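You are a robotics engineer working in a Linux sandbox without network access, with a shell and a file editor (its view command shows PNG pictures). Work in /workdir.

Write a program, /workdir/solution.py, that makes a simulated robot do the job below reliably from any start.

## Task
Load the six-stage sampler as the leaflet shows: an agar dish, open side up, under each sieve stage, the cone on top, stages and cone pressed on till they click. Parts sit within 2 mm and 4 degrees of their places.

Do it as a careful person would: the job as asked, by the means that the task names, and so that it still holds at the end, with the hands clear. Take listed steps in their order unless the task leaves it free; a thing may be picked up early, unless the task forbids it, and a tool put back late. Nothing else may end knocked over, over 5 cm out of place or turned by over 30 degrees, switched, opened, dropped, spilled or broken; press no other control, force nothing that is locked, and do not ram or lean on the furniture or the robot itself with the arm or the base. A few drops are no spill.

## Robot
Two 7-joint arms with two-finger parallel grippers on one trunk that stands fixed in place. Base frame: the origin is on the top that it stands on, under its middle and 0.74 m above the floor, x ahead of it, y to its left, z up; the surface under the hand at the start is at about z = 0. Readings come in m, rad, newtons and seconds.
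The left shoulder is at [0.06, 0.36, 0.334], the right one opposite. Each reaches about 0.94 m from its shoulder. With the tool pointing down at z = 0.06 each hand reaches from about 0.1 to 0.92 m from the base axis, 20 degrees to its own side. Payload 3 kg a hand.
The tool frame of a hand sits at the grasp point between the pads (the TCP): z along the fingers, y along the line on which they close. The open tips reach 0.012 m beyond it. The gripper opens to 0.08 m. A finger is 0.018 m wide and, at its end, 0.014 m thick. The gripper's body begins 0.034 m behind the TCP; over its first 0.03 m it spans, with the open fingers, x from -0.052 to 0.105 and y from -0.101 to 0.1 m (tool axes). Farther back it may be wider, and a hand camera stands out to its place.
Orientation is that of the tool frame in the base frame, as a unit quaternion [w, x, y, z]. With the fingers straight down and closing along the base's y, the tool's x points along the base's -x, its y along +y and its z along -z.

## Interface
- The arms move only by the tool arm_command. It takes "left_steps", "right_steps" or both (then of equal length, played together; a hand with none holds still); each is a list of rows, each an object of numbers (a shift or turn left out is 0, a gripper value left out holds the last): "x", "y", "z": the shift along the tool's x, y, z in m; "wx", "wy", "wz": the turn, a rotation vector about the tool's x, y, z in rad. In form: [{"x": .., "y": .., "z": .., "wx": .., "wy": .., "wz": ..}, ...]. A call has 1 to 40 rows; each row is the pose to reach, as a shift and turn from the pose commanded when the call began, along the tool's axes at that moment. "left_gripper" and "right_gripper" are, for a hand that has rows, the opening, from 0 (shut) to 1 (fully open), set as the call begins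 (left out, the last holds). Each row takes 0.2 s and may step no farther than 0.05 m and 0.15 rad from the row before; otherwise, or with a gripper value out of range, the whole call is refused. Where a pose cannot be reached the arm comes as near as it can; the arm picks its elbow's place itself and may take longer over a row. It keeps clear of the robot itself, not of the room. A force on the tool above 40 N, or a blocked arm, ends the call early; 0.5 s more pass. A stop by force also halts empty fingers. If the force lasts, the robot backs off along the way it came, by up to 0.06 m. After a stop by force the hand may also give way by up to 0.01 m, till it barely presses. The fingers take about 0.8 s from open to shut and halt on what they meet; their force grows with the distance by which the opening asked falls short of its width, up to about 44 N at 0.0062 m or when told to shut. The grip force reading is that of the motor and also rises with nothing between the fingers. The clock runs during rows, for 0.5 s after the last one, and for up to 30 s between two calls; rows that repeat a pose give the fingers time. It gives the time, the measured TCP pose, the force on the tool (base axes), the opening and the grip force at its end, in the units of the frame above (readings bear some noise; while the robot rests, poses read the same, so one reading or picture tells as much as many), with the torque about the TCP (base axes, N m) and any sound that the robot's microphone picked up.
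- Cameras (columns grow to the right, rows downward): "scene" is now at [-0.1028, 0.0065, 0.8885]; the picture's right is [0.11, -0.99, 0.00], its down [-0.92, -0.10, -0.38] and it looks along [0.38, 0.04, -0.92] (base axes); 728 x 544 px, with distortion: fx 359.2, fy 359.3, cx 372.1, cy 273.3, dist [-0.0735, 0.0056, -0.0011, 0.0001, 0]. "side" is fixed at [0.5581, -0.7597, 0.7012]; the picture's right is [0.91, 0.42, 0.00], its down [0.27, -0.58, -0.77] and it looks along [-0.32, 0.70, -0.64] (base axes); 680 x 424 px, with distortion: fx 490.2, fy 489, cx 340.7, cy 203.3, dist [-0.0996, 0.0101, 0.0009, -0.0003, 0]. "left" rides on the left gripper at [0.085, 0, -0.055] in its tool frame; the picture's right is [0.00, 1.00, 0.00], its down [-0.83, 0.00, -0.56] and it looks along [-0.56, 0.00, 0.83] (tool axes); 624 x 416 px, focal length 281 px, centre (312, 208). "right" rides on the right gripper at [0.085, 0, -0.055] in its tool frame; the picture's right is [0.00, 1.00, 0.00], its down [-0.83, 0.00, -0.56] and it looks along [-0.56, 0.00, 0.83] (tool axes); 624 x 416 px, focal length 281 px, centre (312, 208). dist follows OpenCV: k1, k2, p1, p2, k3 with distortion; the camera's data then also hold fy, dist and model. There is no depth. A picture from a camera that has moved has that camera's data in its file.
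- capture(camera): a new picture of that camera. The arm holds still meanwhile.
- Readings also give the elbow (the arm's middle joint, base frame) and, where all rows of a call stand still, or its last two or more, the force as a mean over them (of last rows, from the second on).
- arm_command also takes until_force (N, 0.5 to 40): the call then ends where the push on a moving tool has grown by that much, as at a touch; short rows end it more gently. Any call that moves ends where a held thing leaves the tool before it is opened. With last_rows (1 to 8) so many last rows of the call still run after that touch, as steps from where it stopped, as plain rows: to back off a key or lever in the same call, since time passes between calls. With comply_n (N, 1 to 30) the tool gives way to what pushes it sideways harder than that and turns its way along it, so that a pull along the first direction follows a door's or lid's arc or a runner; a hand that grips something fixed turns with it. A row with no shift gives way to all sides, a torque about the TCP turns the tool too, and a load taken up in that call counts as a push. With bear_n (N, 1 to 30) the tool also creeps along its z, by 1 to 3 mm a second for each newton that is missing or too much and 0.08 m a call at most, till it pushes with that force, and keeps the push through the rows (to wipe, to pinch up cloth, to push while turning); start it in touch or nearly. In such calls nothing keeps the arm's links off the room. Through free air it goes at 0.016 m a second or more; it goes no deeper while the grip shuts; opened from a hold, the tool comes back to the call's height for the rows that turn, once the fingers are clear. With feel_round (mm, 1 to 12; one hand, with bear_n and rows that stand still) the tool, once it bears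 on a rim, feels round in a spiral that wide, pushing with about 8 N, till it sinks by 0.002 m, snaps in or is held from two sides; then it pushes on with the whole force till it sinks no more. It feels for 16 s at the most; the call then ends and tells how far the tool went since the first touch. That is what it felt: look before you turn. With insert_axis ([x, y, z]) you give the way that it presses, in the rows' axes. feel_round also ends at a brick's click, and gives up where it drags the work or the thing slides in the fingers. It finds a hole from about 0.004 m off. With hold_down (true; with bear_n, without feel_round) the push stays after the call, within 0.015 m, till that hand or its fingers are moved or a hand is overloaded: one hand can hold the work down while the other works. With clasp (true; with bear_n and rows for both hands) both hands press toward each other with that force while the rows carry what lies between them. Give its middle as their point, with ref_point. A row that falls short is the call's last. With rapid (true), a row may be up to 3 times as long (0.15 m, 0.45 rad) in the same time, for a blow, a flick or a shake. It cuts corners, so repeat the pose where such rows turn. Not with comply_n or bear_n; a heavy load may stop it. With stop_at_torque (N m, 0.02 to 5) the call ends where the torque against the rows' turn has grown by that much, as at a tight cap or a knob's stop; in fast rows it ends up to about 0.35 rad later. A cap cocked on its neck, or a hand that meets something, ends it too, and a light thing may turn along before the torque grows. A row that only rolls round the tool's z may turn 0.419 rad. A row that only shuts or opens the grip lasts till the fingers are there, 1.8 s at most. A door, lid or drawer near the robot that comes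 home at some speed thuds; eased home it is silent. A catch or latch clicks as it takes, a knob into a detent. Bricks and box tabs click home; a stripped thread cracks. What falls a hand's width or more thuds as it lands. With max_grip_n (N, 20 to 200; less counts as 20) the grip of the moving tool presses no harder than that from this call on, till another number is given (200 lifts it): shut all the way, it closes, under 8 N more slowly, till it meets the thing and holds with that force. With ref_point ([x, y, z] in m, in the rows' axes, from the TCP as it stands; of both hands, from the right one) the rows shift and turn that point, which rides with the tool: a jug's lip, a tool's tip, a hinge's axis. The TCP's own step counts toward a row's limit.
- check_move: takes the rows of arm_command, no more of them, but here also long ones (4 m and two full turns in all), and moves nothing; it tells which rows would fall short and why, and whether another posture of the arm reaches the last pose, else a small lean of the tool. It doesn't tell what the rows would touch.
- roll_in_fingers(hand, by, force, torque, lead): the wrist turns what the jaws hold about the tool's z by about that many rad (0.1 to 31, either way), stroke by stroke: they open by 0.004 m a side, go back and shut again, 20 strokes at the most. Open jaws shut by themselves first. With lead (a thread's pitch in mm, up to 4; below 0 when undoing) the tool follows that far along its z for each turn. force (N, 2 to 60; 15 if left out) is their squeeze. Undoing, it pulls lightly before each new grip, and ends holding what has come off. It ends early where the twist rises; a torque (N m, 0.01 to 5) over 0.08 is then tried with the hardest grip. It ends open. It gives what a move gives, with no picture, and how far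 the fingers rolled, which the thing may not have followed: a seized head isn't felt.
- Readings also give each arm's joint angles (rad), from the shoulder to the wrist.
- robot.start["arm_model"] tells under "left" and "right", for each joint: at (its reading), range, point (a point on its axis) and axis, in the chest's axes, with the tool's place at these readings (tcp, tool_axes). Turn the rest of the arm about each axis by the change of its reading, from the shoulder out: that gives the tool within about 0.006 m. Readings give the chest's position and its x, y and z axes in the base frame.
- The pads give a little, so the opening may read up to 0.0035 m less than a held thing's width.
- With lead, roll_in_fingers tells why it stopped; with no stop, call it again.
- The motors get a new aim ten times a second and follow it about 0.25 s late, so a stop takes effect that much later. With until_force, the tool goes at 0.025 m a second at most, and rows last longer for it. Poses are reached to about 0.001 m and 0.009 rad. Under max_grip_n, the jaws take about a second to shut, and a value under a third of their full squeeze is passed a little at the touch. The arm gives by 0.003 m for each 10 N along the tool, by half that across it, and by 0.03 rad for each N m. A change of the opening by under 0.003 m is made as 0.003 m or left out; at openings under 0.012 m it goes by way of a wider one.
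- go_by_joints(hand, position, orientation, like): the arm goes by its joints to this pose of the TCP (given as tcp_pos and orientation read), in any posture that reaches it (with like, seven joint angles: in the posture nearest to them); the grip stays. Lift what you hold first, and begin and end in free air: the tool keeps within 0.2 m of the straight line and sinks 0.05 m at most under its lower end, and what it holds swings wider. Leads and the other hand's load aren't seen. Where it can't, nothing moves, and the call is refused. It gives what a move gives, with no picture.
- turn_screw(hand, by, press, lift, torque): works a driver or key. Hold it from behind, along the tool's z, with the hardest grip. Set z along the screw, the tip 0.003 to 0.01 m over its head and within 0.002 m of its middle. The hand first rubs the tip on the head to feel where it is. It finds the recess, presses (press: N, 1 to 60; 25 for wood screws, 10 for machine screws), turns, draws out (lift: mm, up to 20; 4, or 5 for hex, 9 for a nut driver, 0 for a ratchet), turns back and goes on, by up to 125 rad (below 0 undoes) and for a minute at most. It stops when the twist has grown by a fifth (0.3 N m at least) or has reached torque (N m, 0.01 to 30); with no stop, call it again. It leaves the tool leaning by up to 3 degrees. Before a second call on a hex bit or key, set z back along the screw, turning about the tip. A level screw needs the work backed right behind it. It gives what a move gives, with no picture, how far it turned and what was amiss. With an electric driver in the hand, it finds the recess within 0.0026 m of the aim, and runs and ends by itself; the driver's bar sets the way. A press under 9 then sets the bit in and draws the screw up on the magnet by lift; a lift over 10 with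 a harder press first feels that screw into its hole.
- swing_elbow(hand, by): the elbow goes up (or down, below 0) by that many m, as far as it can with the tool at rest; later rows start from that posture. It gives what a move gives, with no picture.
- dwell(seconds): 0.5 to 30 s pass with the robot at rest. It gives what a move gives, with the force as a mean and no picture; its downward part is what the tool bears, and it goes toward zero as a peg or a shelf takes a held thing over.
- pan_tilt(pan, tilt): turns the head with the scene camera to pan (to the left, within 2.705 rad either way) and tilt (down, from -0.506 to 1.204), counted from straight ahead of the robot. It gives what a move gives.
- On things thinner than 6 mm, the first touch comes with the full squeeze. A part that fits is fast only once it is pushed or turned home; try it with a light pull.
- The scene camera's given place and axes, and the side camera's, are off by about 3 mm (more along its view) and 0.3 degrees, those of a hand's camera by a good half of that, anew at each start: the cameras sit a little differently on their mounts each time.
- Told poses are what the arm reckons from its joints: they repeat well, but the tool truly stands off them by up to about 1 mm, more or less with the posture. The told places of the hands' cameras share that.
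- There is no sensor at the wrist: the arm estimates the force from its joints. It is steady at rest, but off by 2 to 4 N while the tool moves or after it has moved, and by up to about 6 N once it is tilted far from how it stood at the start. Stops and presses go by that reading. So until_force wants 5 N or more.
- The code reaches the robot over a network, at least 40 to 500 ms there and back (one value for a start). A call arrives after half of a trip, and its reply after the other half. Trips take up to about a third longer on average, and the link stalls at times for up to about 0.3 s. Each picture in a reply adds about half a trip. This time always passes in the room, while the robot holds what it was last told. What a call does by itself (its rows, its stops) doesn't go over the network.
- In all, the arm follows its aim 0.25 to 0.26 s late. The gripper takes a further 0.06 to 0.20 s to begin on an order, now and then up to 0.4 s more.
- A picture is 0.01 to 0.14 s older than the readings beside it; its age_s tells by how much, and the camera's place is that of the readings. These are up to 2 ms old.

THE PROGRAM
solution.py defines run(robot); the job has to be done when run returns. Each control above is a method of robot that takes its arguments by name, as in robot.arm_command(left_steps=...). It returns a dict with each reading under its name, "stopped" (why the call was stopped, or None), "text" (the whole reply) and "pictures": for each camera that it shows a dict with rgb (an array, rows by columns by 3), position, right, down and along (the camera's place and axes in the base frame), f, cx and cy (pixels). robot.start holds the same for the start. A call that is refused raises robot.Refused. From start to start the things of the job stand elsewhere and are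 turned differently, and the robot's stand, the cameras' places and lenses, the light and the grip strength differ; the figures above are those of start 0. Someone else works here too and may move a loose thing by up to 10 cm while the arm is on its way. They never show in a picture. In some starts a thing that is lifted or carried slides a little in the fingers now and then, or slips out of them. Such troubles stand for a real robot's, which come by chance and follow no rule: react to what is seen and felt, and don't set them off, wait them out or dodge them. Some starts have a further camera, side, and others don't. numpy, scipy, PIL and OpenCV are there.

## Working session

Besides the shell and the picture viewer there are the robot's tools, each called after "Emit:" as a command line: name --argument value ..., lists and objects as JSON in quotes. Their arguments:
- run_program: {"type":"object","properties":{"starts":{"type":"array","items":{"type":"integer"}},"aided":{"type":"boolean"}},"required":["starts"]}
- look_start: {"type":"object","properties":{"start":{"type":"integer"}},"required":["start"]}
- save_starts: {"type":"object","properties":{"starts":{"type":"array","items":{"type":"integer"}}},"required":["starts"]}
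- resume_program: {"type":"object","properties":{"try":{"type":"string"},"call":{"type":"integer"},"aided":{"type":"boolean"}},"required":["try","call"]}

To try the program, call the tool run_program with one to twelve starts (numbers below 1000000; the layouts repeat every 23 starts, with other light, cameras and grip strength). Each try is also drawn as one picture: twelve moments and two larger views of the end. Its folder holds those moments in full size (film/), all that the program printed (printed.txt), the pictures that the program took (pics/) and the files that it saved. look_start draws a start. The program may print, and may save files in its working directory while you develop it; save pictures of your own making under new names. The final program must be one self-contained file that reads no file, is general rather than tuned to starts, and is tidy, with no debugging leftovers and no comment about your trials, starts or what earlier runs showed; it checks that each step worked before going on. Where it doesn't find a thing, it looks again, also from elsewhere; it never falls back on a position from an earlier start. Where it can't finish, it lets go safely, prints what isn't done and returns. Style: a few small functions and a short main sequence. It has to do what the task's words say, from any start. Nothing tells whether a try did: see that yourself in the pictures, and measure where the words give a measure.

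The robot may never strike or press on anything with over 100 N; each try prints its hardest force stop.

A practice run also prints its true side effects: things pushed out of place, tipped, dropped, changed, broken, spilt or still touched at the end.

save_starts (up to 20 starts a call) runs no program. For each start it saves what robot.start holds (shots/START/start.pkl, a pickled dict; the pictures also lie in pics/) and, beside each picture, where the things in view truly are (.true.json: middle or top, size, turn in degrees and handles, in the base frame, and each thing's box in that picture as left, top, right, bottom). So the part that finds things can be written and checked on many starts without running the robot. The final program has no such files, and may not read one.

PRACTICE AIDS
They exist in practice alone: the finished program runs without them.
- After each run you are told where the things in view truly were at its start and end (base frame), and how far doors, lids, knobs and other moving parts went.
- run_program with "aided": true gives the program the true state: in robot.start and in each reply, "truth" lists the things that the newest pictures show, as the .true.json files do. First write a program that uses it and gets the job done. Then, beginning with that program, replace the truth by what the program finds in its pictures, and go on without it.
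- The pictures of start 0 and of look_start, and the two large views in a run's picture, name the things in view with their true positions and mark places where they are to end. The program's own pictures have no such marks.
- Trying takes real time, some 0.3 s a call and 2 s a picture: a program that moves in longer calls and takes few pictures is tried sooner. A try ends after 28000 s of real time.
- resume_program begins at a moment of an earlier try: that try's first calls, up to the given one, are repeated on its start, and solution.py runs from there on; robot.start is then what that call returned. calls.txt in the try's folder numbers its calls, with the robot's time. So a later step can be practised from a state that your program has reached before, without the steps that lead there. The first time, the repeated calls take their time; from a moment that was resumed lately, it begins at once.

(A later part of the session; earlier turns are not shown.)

```bash
cd /workdir && cmp sol.py solution.py && wc -l sol.py && sed -n 1,420p sol.py
```

```text
1049 sol.py
"""Load the six-stage air sampler: an agar dish and a sieve stage in turn, then the inlet cone.

A pose of a hand is [x, y, z, yaw, lean]. At lean 0 the fingers point straight down; with more, the wrist
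tips toward the yaw's direction and the camera rises. The fingers always close along a level line.
A part's place is its foot, the middle of its underside.
"""
from collections import Counter, namedtuple
from contextlib import suppress
from copy import copy
from itertools import groupby, islice, product

import cv2
import numpy as np
from scipy.spatial import KDTree
from scipy.spatial.transform import Rotation

UP = np.array([0.0, 0.0, 1.0])
STAGES = ("black", "purple", "blue", "green", "yellow", "red")  # numbers 6 to 1 of the leaflet
ORDER = [name for colour in STAGES for name in ("dish", colour)] + ["cone"]
BASE_SEAT, PITCH, TRAY_FLOOR = 0.034, 0.024, 0.004
HOVER = 0.06
PRESS = 32  # N

# grip: width between the fingers.
# Heights over the foot: tip, the fingers' lowest; waist, where they grip; face, where they press.
# tilts: at which it can lie when it has fallen. profile: the outside as (radius, height).
# edges: circles as (radius, height, the side on which a camera sees them).
Shape = namedtuple("Shape", "radius height grip tip waist face tilts profile edges")
NEAR, FAR, ALL = 1, -1, 0
AGAR_EDGE, DISH_RIM = (0.0177, 0.007, FAR), (0.0199, 0.014, FAR)
DISH = Shape(0.02, 0.014, 0.04, 0.0068, 0.007, None, (1.5, np.pi), [(0.019, 0), (0.0195, 0.007), (0.02, 0.014)],
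             [(0.0191, 0, NEAR), AGAR_EDGE, (0.018, 0.014, NEAR), DISH_RIM])
STAGE = Shape(0.0275, 0.03, 0.055, 0.005, 0.012, PITCH, (np.pi / 2, np.pi),
              [(0.0275, 0), (0.0275, 0.024), (0.023, 0.024), (0.023, 0.03)],
              [(0.0266, 0, NEAR), (0.0272, 0.0235, FAR), (0.0205, 0.024, FAR),
               (0.0206, 0.03, NEAR), (0.023, 0.03, FAR)])
CONE = Shape(0.0275, 0.052, 0.025, 0.034, 0.01, 0.052, (1.93,),
             [(0.0275, 0), (0.0275, 0.012), (0.0125, 0.032), (0.0125, 0.052)],
             [(0.0101, 0.052, ALL), (0.0125, 0.052, ALL), (0.0125, 0.032, NEAR),
              (0.0275, 0.012, NEAR), (0.027, 0, NEAR)])
SHAPES = {"dish": DISH, "cone": CONE, **dict.fromkeys(STAGES, STAGE)}
BASE_HOLE = [(0.0048, 0, ALL)]

# How a part looks from above: rings as (colour, height, inner radius, outer radius).
RINGS = {"dish": [("agar", 0.008, 0, 0.016), ("ground", 0.008, 0.024, 0.028)],
         "cone": [("dark", 0.05, 0, 0.006), ("gleam", 0.05, 0.007, 0.013), ("light", 0.05, 0.013, 0.018),
                  ("steel", 0.016, 0.012, 0.024), ("ground", 0.016, 0.036, 0.044)],
         **{colour: [("pale", 0.026, 0, 0.015), (colour, 0.026, 0.022, 0.027)] for colour in STAGES}}

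# A fallen part shows as a patch of its colour, which its shape has to fill so well.
COLOURS = {"dish": "agar", "cone": "steel", **{colour: colour for colour in STAGES}}
PATCHES = {name: [(colour, 0.02, 0, 0.012), ("ground", 0.02, 0.042, 0.05)] for name, colour in COLOURS.items()}
PATCHES["cone"] += [("gleam", 0.02, 0, 0.014), ("gleam", 0.02, 0.014, 0.022)]
FILLED = {**dict.fromkeys(COLOURS, 0.42), "cone": 0.36}

CELL = 0.002
GRID = np.mgrid[-0.1:0.86:CELL, -0.66:0.8:CELL, 0:1][..., 0].transpose(1, 2, 0)

SIDE = {"left": 1, "right": -1}
SHOULDER = {hand: np.array([0.06, 0.36 * side, 0.334]) for hand, side in SIDE.items()}
LOOKOUTS = {"left": np.array([[0.39, 0.46, 0.44, 0, 0.6], [0.55, 0.34, 0.42, 0, 0.6], [0.25, 0.6, 0.42, 1.2, 0.5]]),
            "right": np.array([[0.4, -0.28, 0.44, 0, 0.6], [0.58, -0.12, 0.42, 0, 0.6], [0.3, -0.06, 0.42, 1.2, 0.6]])}
MARGINS = (0.005, 0.002, -0.002, -0.006)  # kept at a part; below 0, the backs of the fingers may brush its neighbours
LEEWAY = 0.004  # kept on a planned way, which may turn out tighter by twice that
LEANS = (-0.3, -0.15, 0, 0.15, 0.3, 0.45, 0.6, 0.72, 0.82, 0.92)

Hold = namedtuple("Hold", "lean ahead height")  # the hand's lean, and its place as seen from the held part's foot
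Plan = namedtuple("Plan", "arm part take target yaw hold")  # yaw and hold are those at the target


class Part(namedtuple("Part", "name foot tilt facing", defaults=(0, 0))):
    """A loose part. If fallen, it is tilted toward the way it faces, and is gripped where it is widest."""

    @property
    def shape(self):
        shape = SHAPES[self.name]
        return shape._replace(grip=2 * shape.radius) if self.tilt else shape


class Setback(Exception):
    """A step did not work out."""


class Lost(Setback):
    """A part got away from the fingers."""


def unit(v):
    return v / (np.linalg.norm(v, axis=-1, keepdims=True) + 1e-12)


def heading(angle):
    return np.stack([np.cos(angle), np.sin(angle), 0 * angle], -1)


def stand(shape, tilt):
    """How high the waist of a tilted part is over its lowest point."""
    return max(radius * abs(np.sin(tilt)) + (shape.waist - height) * np.cos(tilt) for radius, height in shape.profile)


def skin(shape, tilt, facing=0.0):
    """Points on the outside of a fallen part, from the spot under its waist; of a dish, only on the agar."""
    profile = shape.profile[:2] if shape == DISH else shape.profile
    rings = [radius * CIRCLE[::3] + (height - shape.waist) * UP for radius, height in profile]
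    return Rotation.from_euler("ZY", [facing, tilt]).apply(np.vstack(rings)) + stand(shape, tilt) * UP


CIRCLE = heading(np.linspace(0, 2 * np.pi, 60, endpoint=False))
SWAY = 0.0013 * np.sin(np.linspace(0, np.pi, 40))[:, None] ** 0.5 * heading(np.arange(40) / 2)  # a spiral out and back


# ---------------------------------------------------------------- pictures

def balanced(rgb):
    """The picture without the camera's colour cast, judged by the bench top: the bluest of the large surfaces."""
    pixels = rgb[::3, ::3].reshape(-1, 3)
    blueness, tint = (np.log(pixels) @ [[-1, -0.62], [0, 1], [1, -0.38]]).T
    bluish = (blueness > 0.08) & (blueness < 0.9) & (abs(tint) < 0.1) & (pixels[:, 1] > 30)
    if not bluish.any():
        return rgb / 255
    bench = bluish & (blueness > np.percentile(blueness[bluish], 90) - 0.25)
    return np.float32(rgb * [0.44, 0.52, 0.68] / np.median(pixels[bench], 0))


def colour_masks(rgb, centimetre):
    """Sort the pixels by colour; a centimetre spans about so many of them."""
    h, s, v = cv2.split(cv2.cvtColor(cv2.GaussianBlur(balanced(rgb), (0, 0), 0.6), cv2.COLOR_RGB2HSV))

    def hue(middle, width, saturation):
        return (abs((h - middle + 180) % 360 - 180) < width) & (s > saturation)

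    masks = dict(bench=hue(220, 18, 0.22) & (s < 0.55) & (v > 0.25), grey=s < 0.25, pale=(s < 0.3) & (v > 0.45),
                 dark=np.clip((0.42 - v) / 0.16, 0, 1), light=v > 0.33,
                 black=(v < 0.38) & (s * v < 0.13), purple=hue(268, 25, 0.3), blue=hue(222, 18, 0.5),
                 green=hue(140, 35, 0.3), yellow=hue(48, 22, 0.3), red=hue(356, 18, 0.35))
    masks["agar"] = np.maximum(hue(50, 25, 0.14), 0.8 * (masks["grey"] & (v > 0.85)))  # white where it mirrors a lamp
    masks["ground"] = np.maximum(masks["bench"], 0.85 * (masks["grey"] & (v > 0.22) & (v < 0.65)))
    spread = cv2.morphologyEx(np.log(v), cv2.MORPH_GRADIENT, np.ones((centimetre | 1,) * 2))
    masks["steel"] = np.clip((0.33 - s) / 0.06, 0, 1)  # it mirrors some of the bench's blue
    masks["gleam"] = np.clip(spread / 0.2 - 1, 0, 1)  # bright next to dark, unlike the tray's even grey
    return {name: np.float32(mask) for name, mask in masks.items()}


def peaks(score, least):
    """The peaks of a plan, highest first, as (score, place)."""
    found = (score == cv2.dilate(score, np.ones((15, 15)))) & (score > least)
    return sorted(zip(score[found], GRID[found]), key=lambda peak: -peak[0])


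class View:
    """A picture and its camera, the latter moved by shift."""

    def __init__(self, picture, shift=0.0):
        self.picture = picture
        self.eye = np.array(picture["position"]) + shift
        self.axes = np.array([picture["right"], picture["down"], picture["along"]])
        rgb = np.float32(picture["rgb"]) + 1
        self.tones = np.sqrt(cv2.GaussianBlur(rgb, (0, 0), 0.8))
        self.masks = colour_masks(rgb, round(0.01 * picture["f"] / self.eye[2]))
        self.planes = {}

    def project(self, points):
        lens, local = self.picture, (points - self.eye) @ self.axes.T
        x, y = np.moveaxis(local[..., :2] / np.maximum(local[..., 2:], 0.01), -1, 0)
        if "dist" in lens:
            k1, k2, p1, p2, k3 = lens["dist"]
            r = np.minimum(x * x + y * y, 3)
            gain = 1 + r * (k1 + r * (k2 + r * k3)) + 2 * p1 * y + 2 * p2 * x
            x, y = x * gain + p2 * r, y * gain + p1 * r
        return np.float32(np.stack([lens["cx"] + lens["f"] * x, lens["cy"] + lens.get("fy", lens["f"]) * y], -1))

    def plan(self, colour, height):
        """Where on the level plane at that height the picture has that colour."""
        if height not in self.planes:
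            self.planes[height] = self.project(GRID + height * UP)
        return cv2.remap(self.masks[colour], self.planes[height], None, cv2.INTER_LINEAR)

    def share(self, colour, height, inner, outer):
        """For each place on the bench, how much of a ring round it has that colour."""
        radius = np.hypot(*np.mgrid[-25:26, -25:26]) * CELL
        ring = np.float32((radius >= inner) & (radius <= outer))
        return cv2.filter2D(self.plan(colour, height), -1, ring / ring.sum(), borderType=cv2.BORDER_CONSTANT)

    def likeness(self, rings, level=0.0):
        """For each place, how much it looks like a thing with those rings standing at that height."""
        shares = [self.share(colour, level + height, *radii) for colour, height, *radii in rings
                  if colour != "ground" or level < BASE_SEAT]
        return cv2.GaussianBlur(np.prod(shares, 0), (0, 0), 1.0)

    def spots(self, name, level=0.0):
        """Places that look like that part standing upright, each with its score."""
        return peaks(self.likeness(RINGS[name], level), 0.44 if name == "cone" else 0.52)

    def shows(self, part):
        """Whether the part stands upright near its place."""
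        return any(np.linalg.norm((spot - part.foot)[:2]) < 0.014 for _, spot in self.spots(part.name, part.foot[2]))

    def cover(self, colour, points):
        """For each set of points, how much of it has that colour."""
        return cv2.remap(self.masks[colour], self.project(points), None, cv2.INTER_LINEAR).mean(-1)

    def contrast(self, pixels, across):
        sides = [cv2.remap(self.tones, pixels + step, None, cv2.INTER_LINEAR, borderMode=cv2.BORDER_REPLICATE)
                 for step in (across, -across)]
        return np.sqrt(np.linalg.norm(sides[0] - sides[1], axis=-1)).mean(-1)


def outline(view, edges, foot):
    """Points on the edges in sight, from the foot, and the way across each edge in the picture."""
    facing = CIRCLE @ (view.eye - foot)
    points = np.vstack([radius * CIRCLE[side * (facing - radius) >= 0] + height * UP for radius, height, side in edges])
    along = view.project(foot + points + 0.02 * np.cross(UP, points)) - view.project(foot + points)
    return points, np.float32(unit(along[:, ::-1] * [1, -1]))


def sharpness(view, edge, foot):
    points, across = outline(view, [edge], foot)
    return view.contrast(view.project(foot + points[None]), across)[0]


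def search(score, count):
    """So many numbers between about -1 and 1 that score highest, and their score."""
    random = np.random.default_rng(0)
    tries = random.uniform(-1, 1, (3000, count)) * random.random((3000, 1)) ** 0.5
    for spread in 0.05 * 0.75 ** np.arange(12):
        best = tries[np.argsort(-score(tries))[:20]]
        a, b, c = best[random.integers(20, size=(3, 200))]
        tries = np.vstack([best, a + (b - c) * random.choice([0, 0.5], (200, 1)) + random.normal(0, spread, a.shape)])
    return best[0], score(best[:1])[0]


def fit(view, edges, foot, freedom):
    """Move the edges onto those in the picture; each row of freedom is a largest [shift, turn] to try.

    Gives the foot's place, the turn and the contrast there.
    """
    points, across = outline(view, edges, foot)

    def score(tries):
        moves = tries @ freedom
        turned = points @ Rotation.from_rotvec(-moves[:, 3:]).as_matrix()
        return view.contrast(view.project(foot + moves[:, None, :3] + turned), across)

    best, contrast = search(score, len(freedom))
    return foot + best @ freedom[:, :3], best @ freedom[:, 3:], contrast


def centre(view, edges, foot, within):
    """The exact place of an upright thing whose height is known."""
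    return fit(view, edges, foot, within * np.eye(6)[:2])[0]


def lying(views, guess, swing=5.0):
    """Shift a fallen part and swing it round till it best fills its patch in the clearest views, as (score, part)."""
    points, colour = skin(guess.shape, guess.tilt, guess.facing), COLOURS[guess.name]
    inner, outer = points + np.multiply.outer([-0.002, 0.006], unit(points - points.mean(0)))

    def score(tries):
        places = guess.foot + 0.03 * (tries * [1, 1, 0])[:, None]
        turns = Rotation.from_rotvec(-swing * tries * UP).as_matrix()
        fills = [view.cover(colour, places + inner @ turns) - 0.8 * view.cover(colour, places + outer @ turns)
                 for view in views]
        return np.sort(fills, 0)[-4:].mean(0)

    best, fill = search(score, 3)
    return fill, guess._replace(foot=guess.foot + 0.03 * best * [1, 1, 0], facing=guess.facing + swing * best[2])


# ---------------------------------------------------------------- the bench

def block(x0, x1, y0, y1, top):
    """Points that fill a box standing on the bench."""
    sides = [np.linspace(a, b, int((b - a) / 0.009) + 2) for a, b in ((x0, x1), (y0, y1))]
    return np.stack(np.meshgrid(*sides, np.arange(top, 0, -0.02)), -1).reshape(-1, 3)


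def column(foot, radius, height):
    return np.vstack([foot + radius * CIRCLE[::2] + z * UP for z in np.arange(height, 0, -0.015)])


def solid(part):
    if part.tilt:
        return part.foot + skin(part.shape, part.tilt, part.facing)
    return column(part.foot, part.shape.radius, part.shape.height)


def sampler_model():
    """Base plate and hose, round the sampler's axis."""
    hose = np.array([[0.03, 0, 0.027], [0.06, 0, 0.027], [0.1, -0.009, 0.022],
                     [0.14, -0.022, 0.017], [0.175, -0.04, 0.014], [0.2, -0.063, 0.014],
                     [0.24, -0.132, 0.014], [0.275, -0.211, 0.02], [0.293, -0.29, 0.038]])
    line = np.linspace(hose[:-1], hose[1:], 10, endpoint=False).reshape(-1, 3)
    return [block(-0.05, 0.05, -0.05, 0.05, 0.012),
            *(block(x - 0.005, x + 0.005, y - 0.005, y + 0.005, top) for x, y, top in line)]


SAMPLER = sampler_model()
PUMP = [block(0.236, 0.356, -0.458, -0.292, 0.086)]
TRAY = [block(-0.095, 0.095, -0.135, 0.135, TRAY_FLOOR), *(block(x, x, -0.135, 0.135, 0.009) for x in (-0.095, 0.095)),
        *(block(-0.095, 0.095, y, y, 0.009) for y in (-0.135, 0.135))]
LEAFLET = [block(0, 0.193, -0.21, 0.21, 0.008) @ np.array([[1, 0, 1.38], [0, 1, 0], [0, 0, 1]])]
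BODY = [block(-0.11, 0.076, -0.028, 0.028, 0.012) + 0.1 * UP, column(0 * UP, 0.047, 0.09),
        column(0.1 * UP, 0.022, 0.7) @ np.array([[1, 0, 0], [0, 1, 0], [-0.17, 0, 1]]) + [0.015, 0, 0],
        *(column(shoulder * [1, 1, 0], *size)
          for shoulder in SHOULDER.values() for size in ((0.085, 0.13), (0.072, 0.2)))]


def cells(points):
    """Points on the bench as OpenCV's pixels of a plan."""
    return np.int32(np.round((points - GRID[0, 0]) / CELL))[:, [1, 0]]


def footprint(pieces, shape=GRID.shape[:2]):
    plan = np.zeros(shape, np.float32)
    for piece in pieces:
        cv2.fillConvexPoly(plan, cv2.convexHull(cells(piece)), 1)
    return plan


def match(bare, model, taken=(), attached=()):
    """Lay a model where its outline fits the bare bench best, away from taken pieces; gives its origin and pieces."""
    free = cv2.erode(1 - footprint(taken), np.ones((75, 75)))
    reach, band = int(np.linalg.norm(np.vstack(model), axis=1).max() / CELL) + 5, np.ones((7, 7))
    results = []
    for angle in np.radians(np.arange(-35, 36)):
        turn = Rotation.from_rotvec(angle * UP)
        stamp = footprint([turn.apply(piece) + GRID[reach, reach] for piece in model], (2 * reach + 1,) * 2)
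        rim = cv2.dilate(stamp, band) + 0.8 * cv2.erode(stamp, band) - 2 * stamp
        score = free * cv2.filter2D(bare, -1, rim, borderType=cv2.BORDER_CONSTANT)
        results.append((score.max(), GRID.reshape(-1, 3)[score.argmax()], turn))
    _, origin, turn = max(results, key=lambda result: result[0])
    return origin, [origin + turn.apply(piece) for piece in (*attached, *model)]


class Bench:
    """What stands where, as the views show it when so many parts are loaded."""

    def __init__(self, views, loaded=0, sampler=None, misses=()):
        plans = [view.plan("bench", 0.006) for view in views]
        self.bare = np.max(plans, 0)
        bare = np.float32(np.average(plans, 0, [view.eye[2] ** -2 for view in views]))
        self.sampler = sampler or match(bare, SAMPLER, attached=PUMP)
        self.axis, self.loaded, self.misses, self.margin = self.sampler[0], loaded, misses, MARGINS[0]
        leaflet = match(bare, LEAFLET)[1]
        tray = match(bare, TRAY, taken=[*leaflet, *BODY])[1]
        self.fixtures = np.vstack([*BODY, *self.sampler[1], *tray, *leaflet])
        self.tray = footprint(tray)
        top = cv2.morphologyEx(np.maximum(self.bare, self.tray), cv2.MORPH_CLOSE, np.ones((45, 45)))
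        self.top = cv2.erode(top * (1 - footprint([*leaflet, *self.sampler[1][:2]])), np.ones((7, 7))) > 0.5
        self.top &= (np.linalg.norm(GRID, axis=-1) > 0.07) & (GRID[..., 0] < self.axis[0] + 0.42)
        self.parts = self.find_upright(views, ORDER[loaded:])
        for name in (Counter(ORDER[loaded:]) - Counter(part.name for part in self.parts)):
            self.parts += self.find_fallen(views, name)

    @property
    def seat_height(self):
        return BASE_SEAT + PITCH * (self.loaded // 2)

    @property
    def tower(self):
        return column(self.axis, STAGE.radius, self.seat_height + DISH.height)

    def plausible(self, view, foot):
        """On the bench, not seen through in any view, and not in line with the tower."""
        j, i = cells(foot[None])[0]
        sight = foot + np.linspace(0, self.tower[0, 2] / view.eye[2], 20)[:, None] * (view.eye - foot)
        return (self.top[i, j] and cv2.getRectSubPix(self.bare, (13, 13), (int(j), int(i))).mean() < 0.95
                and np.linalg.norm((sight - self.axis)[:, :2], axis=1).min() > 0.03)

    def missed(self, part, within=0.03):
        """How often a hand has come in vain for such a part near that place."""
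        return sum(miss.name == part.name and miss.tilt == part.tilt and np.linalg.norm(miss.foot - part.foot) < within
                   for miss in self.misses)

    def find_upright(self, views, wanted):
        """The best sightings of the wanted parts; after a miss, such sightings count for less."""
        def doubt(name, foot):
            return 0.13 * min(3, self.missed(Part(name, foot), np.inf)) + 0.32 * self.missed(Part(name, foot))

        seen = [(score - 0.2 * np.linalg.norm(foot - view.eye) - doubt(name, foot), name, foot, view)
                for name in sorted(set(wanted)) for view in views for score, foot in view.spots(name)
                if self.plausible(view, foot)]
        parts = []
        for score, name, foot, view in sorted(seen, key=lambda sighting: -sighting[0]):
            if score > 0 and name in wanted and all(np.linalg.norm(foot - part.foot) > 0.036 for part in parts):
                parts.append(Part(name, centre(view, SHAPES[name].edges, self.ground(foot), 0.004)))
                wanted.remove(name)
        return parts

    def find_fallen(self, views, name):
        """The part on its side or upside down, if a patch of its colour has that shape."""
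        others = [solid(part) for part in self.parts if part.shape.radius >= SHAPES[name].radius]
        known = cv2.dilate(footprint([self.tower, *BODY, *others]), np.ones((11, 11)))
        score = np.sort([view.likeness(PATCHES[name]) for view in views], 0)[-3:].mean(0) * self.top * (1 - known)
        fits = [lying(views, Part(name, self.ground(foot), tilt))
                for _, foot in peaks(score, 0.3)[:4] for tilt in SHAPES[name].tilts]
        fits.sort(key=lambda result: -result[0])
        return [part for fill, part in fits if fill - 0.08 * self.missed(part) > FILLED[name]][:1]

    def ground(self, place):
        j, i = cells(place[None])[0]
        return place + TRAY_FLOOR * self.tray[i, j] * UP

    def at_turn_of(self, part):
        """The bench with nothing loose but that part, and the tower a little higher than when the part is due."""
        later = copy(self)
        later.parts, later.loaded = [part], len(ORDER) + 1 - ORDER[::-1].index(part.name)
        return later

    def free_places(self, near, away_from):
        """Roomy places on the bare bench in easy reach, the nearest first."""
        free = cv2.erode(np.uint8(self.top & (self.bare > 0.5) & (GRID[..., 0] > 0.1)), np.ones((41, 41))) > 0
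        places = GRID[::20, ::20][free[::20, ::20]]
        reach = np.minimum(distance("left", places), distance("right", places))
        room = np.minimum(self.obstacles().query(places + 0.02 * UP)[0], np.linalg.norm(places - away_from, axis=1) / 2)
        cramped, awkward = np.maximum(0.09 - room, 0), np.maximum(abs(reach - 0.41) - 0.1, 0)
        cost = np.linalg.norm(places - near, axis=1) + 8 * cramped + 4 * awkward
        return places[np.argsort(cost)]

    def obstacles(self, without=(), tower=True):
```

```bash
cd /workdir && sed -n 420,760p sol.py
```

```text
    def obstacles(self, without=(), tower=True):
        parts = [solid(part) for part in self.parts if not any(part is other for other in without)]
        return KDTree(np.vstack([self.fixtures, *parts, *([self.tower] if tower else [])]))


# ---------------------------------------------------------------- planning

def tool_axes(poses):
    return Rotation.from_euler("ZY", poses[..., 3:] + [0, np.pi]).as_matrix()


def lifted(pose, by):
    return pose + np.multiply.outer(by, [0, 0, 1, 0, 0])


def bearing(hand, point):
    return np.arctan2(point[1] - SHOULDER[hand][1], point[0] - SHOULDER[hand][0])


def distance(hand, points):
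    return np.linalg.norm(points[..., :2] - SHOULDER[hand][:2], axis=-1)


def holding(foot, yaw, hold):
    """The pose in which a held part stands at foot."""
    return np.r_[foot + hold.ahead * heading(yaw) + hold.height * UP, yaw, hold.lean]


def lowest(lean, tips=0.004):
    """How low the leaning hand may go: its body and camera off the bench, its finger tips that high."""
    s, c = np.sin(lean), np.cos(lean)
    return max(tips + 0.012 * c + 0.009 * abs(s), 0.005 + 0.053 * s - 0.044 * c, 0.004 - 0.106 * s - 0.042 * c)


def fresh_hold(shape, lean, tilt=0):
    """An upright part is held as low as can be, a fallen one at its waist."""
    return Hold(lean, 0.003 * np.sin(lean), max(stand(shape, tilt), lowest(lean)) if tilt else lowest(lean, shape.tip))


def handlings(part):
    """Ways to handle a part, as (cost, hold at taking, hold at putting).

    By leaning back, the hand turns a fallen part from upside down onto its side, or from its side upright.
    """
    shape = part.shape
    for hold in (fresh_hold(shape, lean, part.tilt) for lean in LEANS):
        yield max(hold.lean, -6 * hold.lean), hold, hold
    if part.tilt:
        for lean, back in [(0.95, -0.57)] if part.tilt == np.pi else [(0.92, -0.35), (0.72, -0.4), (0.45, -0.45)]:
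            hold, turn = fresh_hold(shape, lean, part.tilt), lean - back
            ahead, _, up = Rotation.from_euler("Y", -turn).apply([hold.ahead, 0, hold.height - stand(shape, part.tilt)])
            yield -8 * turn, hold, Hold(back, ahead, max(up + stand(shape, part.tilt - turn), lowest(back)))


def posture(hand, poses):
    """The arm with its elbow straight up: the wrist's place and the axes of the elbow, the forearm and the wrist."""
    z = tool_axes(poses)[..., 2]
    flange = poses[:, :3] - 0.207 * z - SHOULDER[hand]
    forearm = flange * [1, 1, 0]
    for _ in range(6):
        hinge = unit(np.cross(forearm, z))
        span = flange - 0.088 * np.cross(z, hinge)
        length, elbow = np.linalg.norm(span, axis=1, keepdims=True), unit(np.cross(UP, span))
        dip = np.arccos(np.minimum((0.393 ** 2 + length ** 2 - 0.327 ** 2) / (2 * 0.393 * length), 1)) + 0.212
        forearm = unit(span * np.cos(dip) + np.cross(elbow, span) * np.sin(dip))
    return SHOULDER[hand] + span, elbow, forearm, hinge


def joint_angles(hand, pose):
    wrist, elbow, forearm, hinge = np.vstack(posture(hand, pose[None]))
    to_elbow = wrist - SHOULDER[hand] - 0.384 * forearm + 0.0825 * np.cross(elbow, forearm)
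    upper = Rotation.from_rotvec(-0.255 * elbow).apply(to_elbow)
    axes = unit(np.array([[0, 1, 0], UP, elbow, upper, elbow, forearm, hinge, *tool_axes(pose).T[[2, 1]]]))
    angles = np.arctan2(np.sum(np.cross(axes[:-2], axes[2:]) * axes[1:-1], 1), np.sum(axes[:-2] * axes[2:], 1))
    angles[::2] *= -SIDE[hand]
    angles[6] -= 2 * np.pi * (angles[6] > 2.3)
    return angles


def arm_balls(hand, poses):
    """Balls round the arm, and the least reach that its joints have to spare."""
    (wrist, elbow, forearm, hinge), z = posture(hand, poses), tool_axes(poses)[..., 2]
    length, bend = np.linalg.norm(wrist - SHOULDER[hand], axis=1), np.sum(np.cross(forearm, z) * hinge, 1)
    spare = np.min([0.4 * (length - 0.195), 0.71 - length, 0.1 * (bend - 0.1), 0.1 * (np.sum(hinge * elbow, 1) - 0.15)])
    flange, bulge = poses[:, :3] - 0.207 * z, wrist - SIDE[hand] * 0.075 * hinge
    balls = [(flange + k * z, radius) for k, radius in ((-0.04, 0.054), (0, 0.054), (0.04, 0.046), (0.08, 0.046))]
    balls += [(bulge - k * forearm, 0.062) for k in (0, 0.06, 0.12)]
    return balls + [(wrist - k * forearm, 0.068) for k in (0, 0.2, 0.26, 0.32)], spare


def hand_boxes(hand, opening):
    """Body, bracket, camera, wrist handle and fingers as [lowest corner, highest corner] in the tool's frame."""
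    y = opening / 2
    finger = np.array([[[-0.009, y, 0.003], [0.009, y + 0.016, 0.012]], [[-0.01, y, -0.01], [0.01, y + 0.021, 0.003]],
                       [[-0.011, y, -0.034], [0.011, y + 0.028, -0.01]]])
    body = [[[-0.027, -0.103, -0.1], [0.027, 0.103, -0.032]], [[-0.054, -0.021, -0.09], [0, 0.021, -0.044]],
            [[0, -0.017, -0.085], [0.106, 0.017, -0.042]], [[-0.03, 0, -0.152], [0.03, 0.09 * SIDE[hand], -0.1]]]
    return np.sort(np.vstack([body, finger, finger * [1, -1, 1]]), 1)


def clearance(hand, poses, opening, obstacles, load=0.0):
    """The least gap that arm, hand and a load hanging so deep keep; below 0 also if a pose is out of reach."""
    balls, spare = arm_balls(hand, poses)
    balls += [(poses[:, :3] + (0.018 - load) * UP, 0.042)] if load else []
    gaps = (obstacles.query(middle, distance_upper_bound=0.1)[0].min() - radius for middle, radius in balls)
    gap = min(0.022, spare, *gaps)
    low, high = hand_boxes(hand, opening).transpose(1, 0, 2)
    for pose, tool in zip(poses, tool_axes(poses)):
        if gap > -LEEWAY:
            near = obstacles.data[obstacles.query_ball_point(pose[:3] - 0.065 * tool[:, 2], 0.14)]
            beyond = abs(((near - pose[:3]) @ tool)[:, None] - (low + high) / 2) - (high - low) / 2
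            gap = (np.linalg.norm(beyond.clip(0), axis=-1) + beyond.max(-1).clip(None, 0)).min(initial=gap)
    return gap


def jaws(part, margin):
    """How far the fingers open to take the part."""
    return part.shape.grip + (0.01 if margin >= 0 else 0.005) + 0.008 * np.sin(part.tilt)


def stations(hand, foot, hold, opening, obstacles, margin=MARGINS[0]):
    """The poses in which the hand can come straight down to a part at foot, cheapest first, as (cost, pose)."""
    found = []
    for twist in SIDE[hand] * np.arange(-2.85, 1.9, 0.15 if margin > 0 else 0.075):
        pose = holding(foot, bearing(hand, foot) + twist, hold)
        gap = clearance(hand, lifted(pose, [0, HOVER / 2]), opening + 2 * min(margin, 0), obstacles) - max(margin, 0)
        if gap > 0 and clearance(hand, lifted(pose, [HOVER]), opening, obstacles) > LEEWAY:
            found.append((0.2 * abs(twist) + 0.013 / min(gap + 0.001, 0.013) - 1, pose))
    return sorted(found, key=lambda station: station[0])


def polar(hand, pose):
    """A pose as seen from the shoulder: bearing, distance, height, yaw beyond the bearing, lean."""
    return np.r_[bearing(hand, pose), distance(hand, pose), pose[2], pose[3] - bearing(hand, pose), pose[4]]


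def sweep(hand, *corners):
    """Steps through polar poses, so swinging round the shoulder."""
    steps = []
    for a, b in zip(corners, corners[1:]):
        way, turn = np.linalg.norm((b - a)[:3] * [max(a[1], b[1]), 1, 1]), np.hypot((b - a)[[0, 3]].sum(), (b - a)[4])
        steps.extend(np.linspace(a, b, int(np.ceil(max(way / 0.035, turn / 0.12))) + 1)[1:])
    swing, reach, height, twist, lean = np.transpose(steps or corners[-1:])
    return np.c_[SHOULDER[hand][:2] + reach[:, None] * heading(swing)[:, :2], height, swing + twist, lean]


def routes(hand, start, goal, opening, obstacles, load=0.0, least=LEEWAY):
    """Ways from start to goal: first those that pass well clear, short and low ones foremost, then the tight ones."""
    a, b = polar(hand, start), polar(hand, goal)
    random = np.random.default_rng(0)
    detours = [[np.r_[end[:2], max(end[2], level), end[3:]] for end in (a, b)]
               for level in (0, 0.12, 0.18, 0.25, 0.32, 0.42)]
    for width in np.linspace(0, 1, 120):
        first, last = [a, b] + width * random.uniform(-1, 1, (2, 1)) * [1, 0, 0, 0, 0]
        progress = np.sort(random.uniform(-0.3, 1.3, (2, 5)).clip(0, 1), 0)
        aside = width * random.uniform([0, -0.03, 0, -0.4, -0.2], [0, 0.1, 0.12, 0.4, 0.2], (2, 5))
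        detours.append([first, *(first + progress * (last - first) + aside), last])
    ways = [sweep(hand, a, *detour, b) for detour in detours]
    ways.sort(key=lambda way: np.sum(1 + 25 * bool(load) * way[:, 2]))
    at_ends, tight = clearance(hand, np.array([start, goal]), opening, obstacles, load), []
    for way in ways:
        gap = clearance(hand, np.vstack([way, (way + [start, *way[:-1]]) / 2]), opening, obstacles, load)
        if gap > 0.9 * (at_ends if at_ends > 0 else 0.02):
            yield way
        elif gap > least:
            tight.append((gap, way))
    yield from (way for _, way in sorted(tight, key=lambda entry: -entry[0]))


# ---------------------------------------------------------------- the arms

class Rig:
    """The robot, and what it has found out."""

    def __init__(self, robot):
        self.robot = robot
        self.arms = [Arm(self, hand) for hand in SIDE]
        self.sampler = None  # its axis and its pieces
        self.clicks = 0  # joints heard to snap shut, less those heard to pop open
        self.misses = []  # parts as they were expected, where a hand came for them in vain

    def call(self, control, **arguments):
        try:
            reply = getattr(self.robot, control)(**arguments)
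        except self.robot.Refused as why:
            raise Setback(f"a move was refused ({why})") from why
        heard = str(reply.get("heard"))
        self.clicks += heard.count("snap") - heard.count("pop")
        return reply

    def look(self, camera, shift=0.0):
        return View(self.call("capture", camera=camera)["pictures"][camera], shift)

    def survey(self, lookouts=1, loaded=0):
        """The bench as seen from the head and from so many high places of each hand; the hands end at the first."""
        views = []
        for arm in self.arms:
            for lookout in LOOKOUTS[arm.hand][lookouts - 1::-1]:
                if np.linalg.norm(arm.pose - lookout) > 0.05:
                    arm.move(lookout, **{f"{arm.hand}_gripper": 1.0})
                views.append(arm.look())
            arm.raise_elbow()
        return Bench([*views, self.look("scene")], loaded, self.sampler, self.misses)


class Arm:
    """One arm with its gripper and camera."""

    def __init__(self, rig, hand):
        self.rig, self.hand, self.reply = rig, hand, rig.robot.start
        self.mount = np.zeros(3)  # how far the camera sits from its told place, in the tool's frame
        self.axis = None  # where this arm finds the sampler's axis
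        self.letdowns = []  # poses in which taking a part failed

    def reads(self, name):
        return np.array(self.reply[f"{self.hand}_{name}"])

    @property
    def tool(self):
        return Rotation.from_quat(np.roll(self.reads("orientation"), -1)).as_matrix()

    @property
    def pose(self):
        place, tool = self.reads("tcp_pos"), self.tool
        twist = np.arctan2(-tool[0, 1], tool[1, 1]) - bearing(self.hand, place)
        yaw = bearing(self.hand, place) + (twist + np.pi) % (2 * np.pi) - np.pi
        return np.r_[place, yaw, np.arctan2(tool[2, 0], -tool[2, 2])]

    def rows(self, poses):
        shifts = (poses[:, :3] - self.reads("tcp_pos")) @ self.tool
        return np.c_[shifts, Rotation.from_matrix(self.tool.T @ tool_axes(poses)).as_rotvec()]

    def steps(self, rows):
        return {f"{self.hand}_steps": [dict(zip(("x", "y", "z", "wx", "wy", "wz"), map(float, row))) for row in rows]}

    def command(self, rows, **options):
        self.reply = self.rig.call("arm_command", **self.steps(rows), **options)

    def shift(self, by, rows=1, **options):
        self.command(np.linspace(0, by @ self.tool, rows + 1)[1:], **options)

    def can_follow(self, poses):
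        some = np.unique([*np.linspace(0, len(poses) - 1, 38).round().astype(int), poses[:, 2].argmin()])
        with suppress(Setback):
            return "fall short" not in self.rig.call("check_move", **self.steps(self.rows(poses[some])))["text"]
        return False

    def follow(self, poses, **options):
        for leg in np.array_split(poses, len(poses) // 36 + 1):
            self.command(self.rows(leg), **options)
            if self.reply["stopped"] or np.linalg.norm((self.pose - leg[-1])[:3]) > 0.012:
                raise Setback(f"the {self.hand} arm did not arrive ({self.reply['stopped'] or 'out of reach'})")

    def move(self, pose, **options):
        self.follow(sweep(self.hand, polar(self.hand, self.pose), polar(self.hand, pose)), **options)

    def lower(self, pose):
        """Go down to the pose or to the first touch; gives the height that is left."""
        count = int(np.clip((self.pose[2] - pose[2]) / 0.002, 5, 40))
        self.command(self.rows(np.linspace(self.pose, pose, count + 1)[1:]), until_force=7)
        return self.pose[2] - pose[2]

    def settle(self, pose):
        """Move there unless something is in the way, and work off what the arm misses it by."""
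        for _ in range(5):
            if np.linalg.norm((self.pose - pose) * [1, 1, 0.4, 0, 0.03]) > 0.0005:
                self.move(pose, until_force=9)

    def travel(self, goal, obstacles, load=0.0):
        """Go by a clear way; where it is tight, slowly and ready to stop at a touch."""
        room = self.reads("opening"), obstacles, load
        way = next(filter(self.can_follow, islice(routes(self.hand, self.pose, goal, *room, -LEEWAY), 30)), None)
        if way is None:
            raise Setback(f"the {self.hand} arm has no clear way")
        gaps = [clearance(self.hand, np.linspace(a, b, 4), *room) for a, b in zip([self.pose, *way], way)]
        for tight, stretch in groupby(range(len(way)), lambda k: gaps[k] < 0.01):
            self.follow(way[list(stretch)], **{"until_force": 12} if tight else {})

    def failed_near(self, pose):
        return sum(np.exp(-np.linalg.norm((pose - other) * [30, 30, 0, 3, 3])) for other in self.letdowns)

    def holds(self, shape):
        return abs(self.reads("opening") - shape.grip) < 0.006

    def raise_elbow(self):
        """The elbow drifts aside as the arm swings, and there the arm is jerky. In small steps, the hand stays put."""
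        place = dict(hand=self.hand, position=self.reads("tcp_pos").tolist(),
                     orientation=self.reads("orientation").tolist())
        now, upright = self.reads("joint angles"), joint_angles(self.hand, self.pose)
        with suppress(Setback):
            for angles in np.linspace(now, upright, round(abs(upright - now).max() / 0.45) + 1)[1:]:
                self.reply = self.rig.call("go_by_joints", **place, like=angles.tolist())

    def grip(self, opening, **options):
        self.shift(0 * UP, **{f"{self.hand}_gripper": min(1.0, opening / 0.08)}, **options)

    def look(self):
        return self.rig.look(self.hand, self.tool @ self.mount)


# ---------------------------------------------------------------- the job

def withdraw(arm, obstacles):
    """Back to the lookout, if need be by way of straight up."""
    try:
        arm.travel(LOOKOUTS[arm.hand][0], obstacles)
    except Setback:
        arm.shift(0.1 * UP, 5, until_force=12)
        arm.travel(LOOKOUTS[arm.hand][0], obstacles)


def calibrate(arm, bench):
    """Sight the base's hole from several sides: the lines of sight meet only if the camera's place is right."""
    hole, obstacles, poses = bench.axis + BASE_SEAT * UP, bench.obstacles(), []
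    for lean, height in ((0, 0.05), (0.3, 0.1), (0.6, 0.05)):
        options = stations(arm.hand, hole, Hold(lean, 0, height), 0.08, obstacles)
        around = sorted((pose for cost, pose in options if cost < 0.32), key=lambda pose: pose[3], reverse=lean == 0.3)
        poses += around[:1] + around[-1:]
    left, right = [0.05 * np.eye(5)[:3]], [np.zeros(3)]
    for pose in poses:
        with suppress(Setback):
            arm.travel(pose, obstacles)
            view = arm.look()
            hole = centre(view, BASE_HOLE, hole, 0.012)
            across = np.eye(3) - np.outer(unit(hole - view.eye), unit(hole - view.eye))
            left.append(across @ np.c_[-arm.tool, np.eye(3)[:, :2]])
            right.append(across @ (view.eye - BASE_SEAT * UP))
    withdraw(arm, obstacles)
    solution = np.linalg.lstsq(np.vstack(left), np.hstack(right), rcond=None)[0]
    if len(left) < 3 or abs(np.vstack(left) @ solution - np.hstack(right)).max() > 0.0015:
        raise Setback("the views of the sampler's base disagree")
    arm.mount, arm.axis = solution[:3], np.r_[solution[3:], 0]


def find_sampler(rig):
    """Find the sampler and let each arm measure it from close by."""
    rig.call("pan_tilt", pan=0.15, tilt=1.15)
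    for arm in rig.arms:
        arm.move(np.r_[arm.pose[0] - 0.03, arm.pose[1], 0.45, arm.pose[3:]])
        arm.move(LOOKOUTS[arm.hand][0])
    for lookouts in (1, 2, 3):
```

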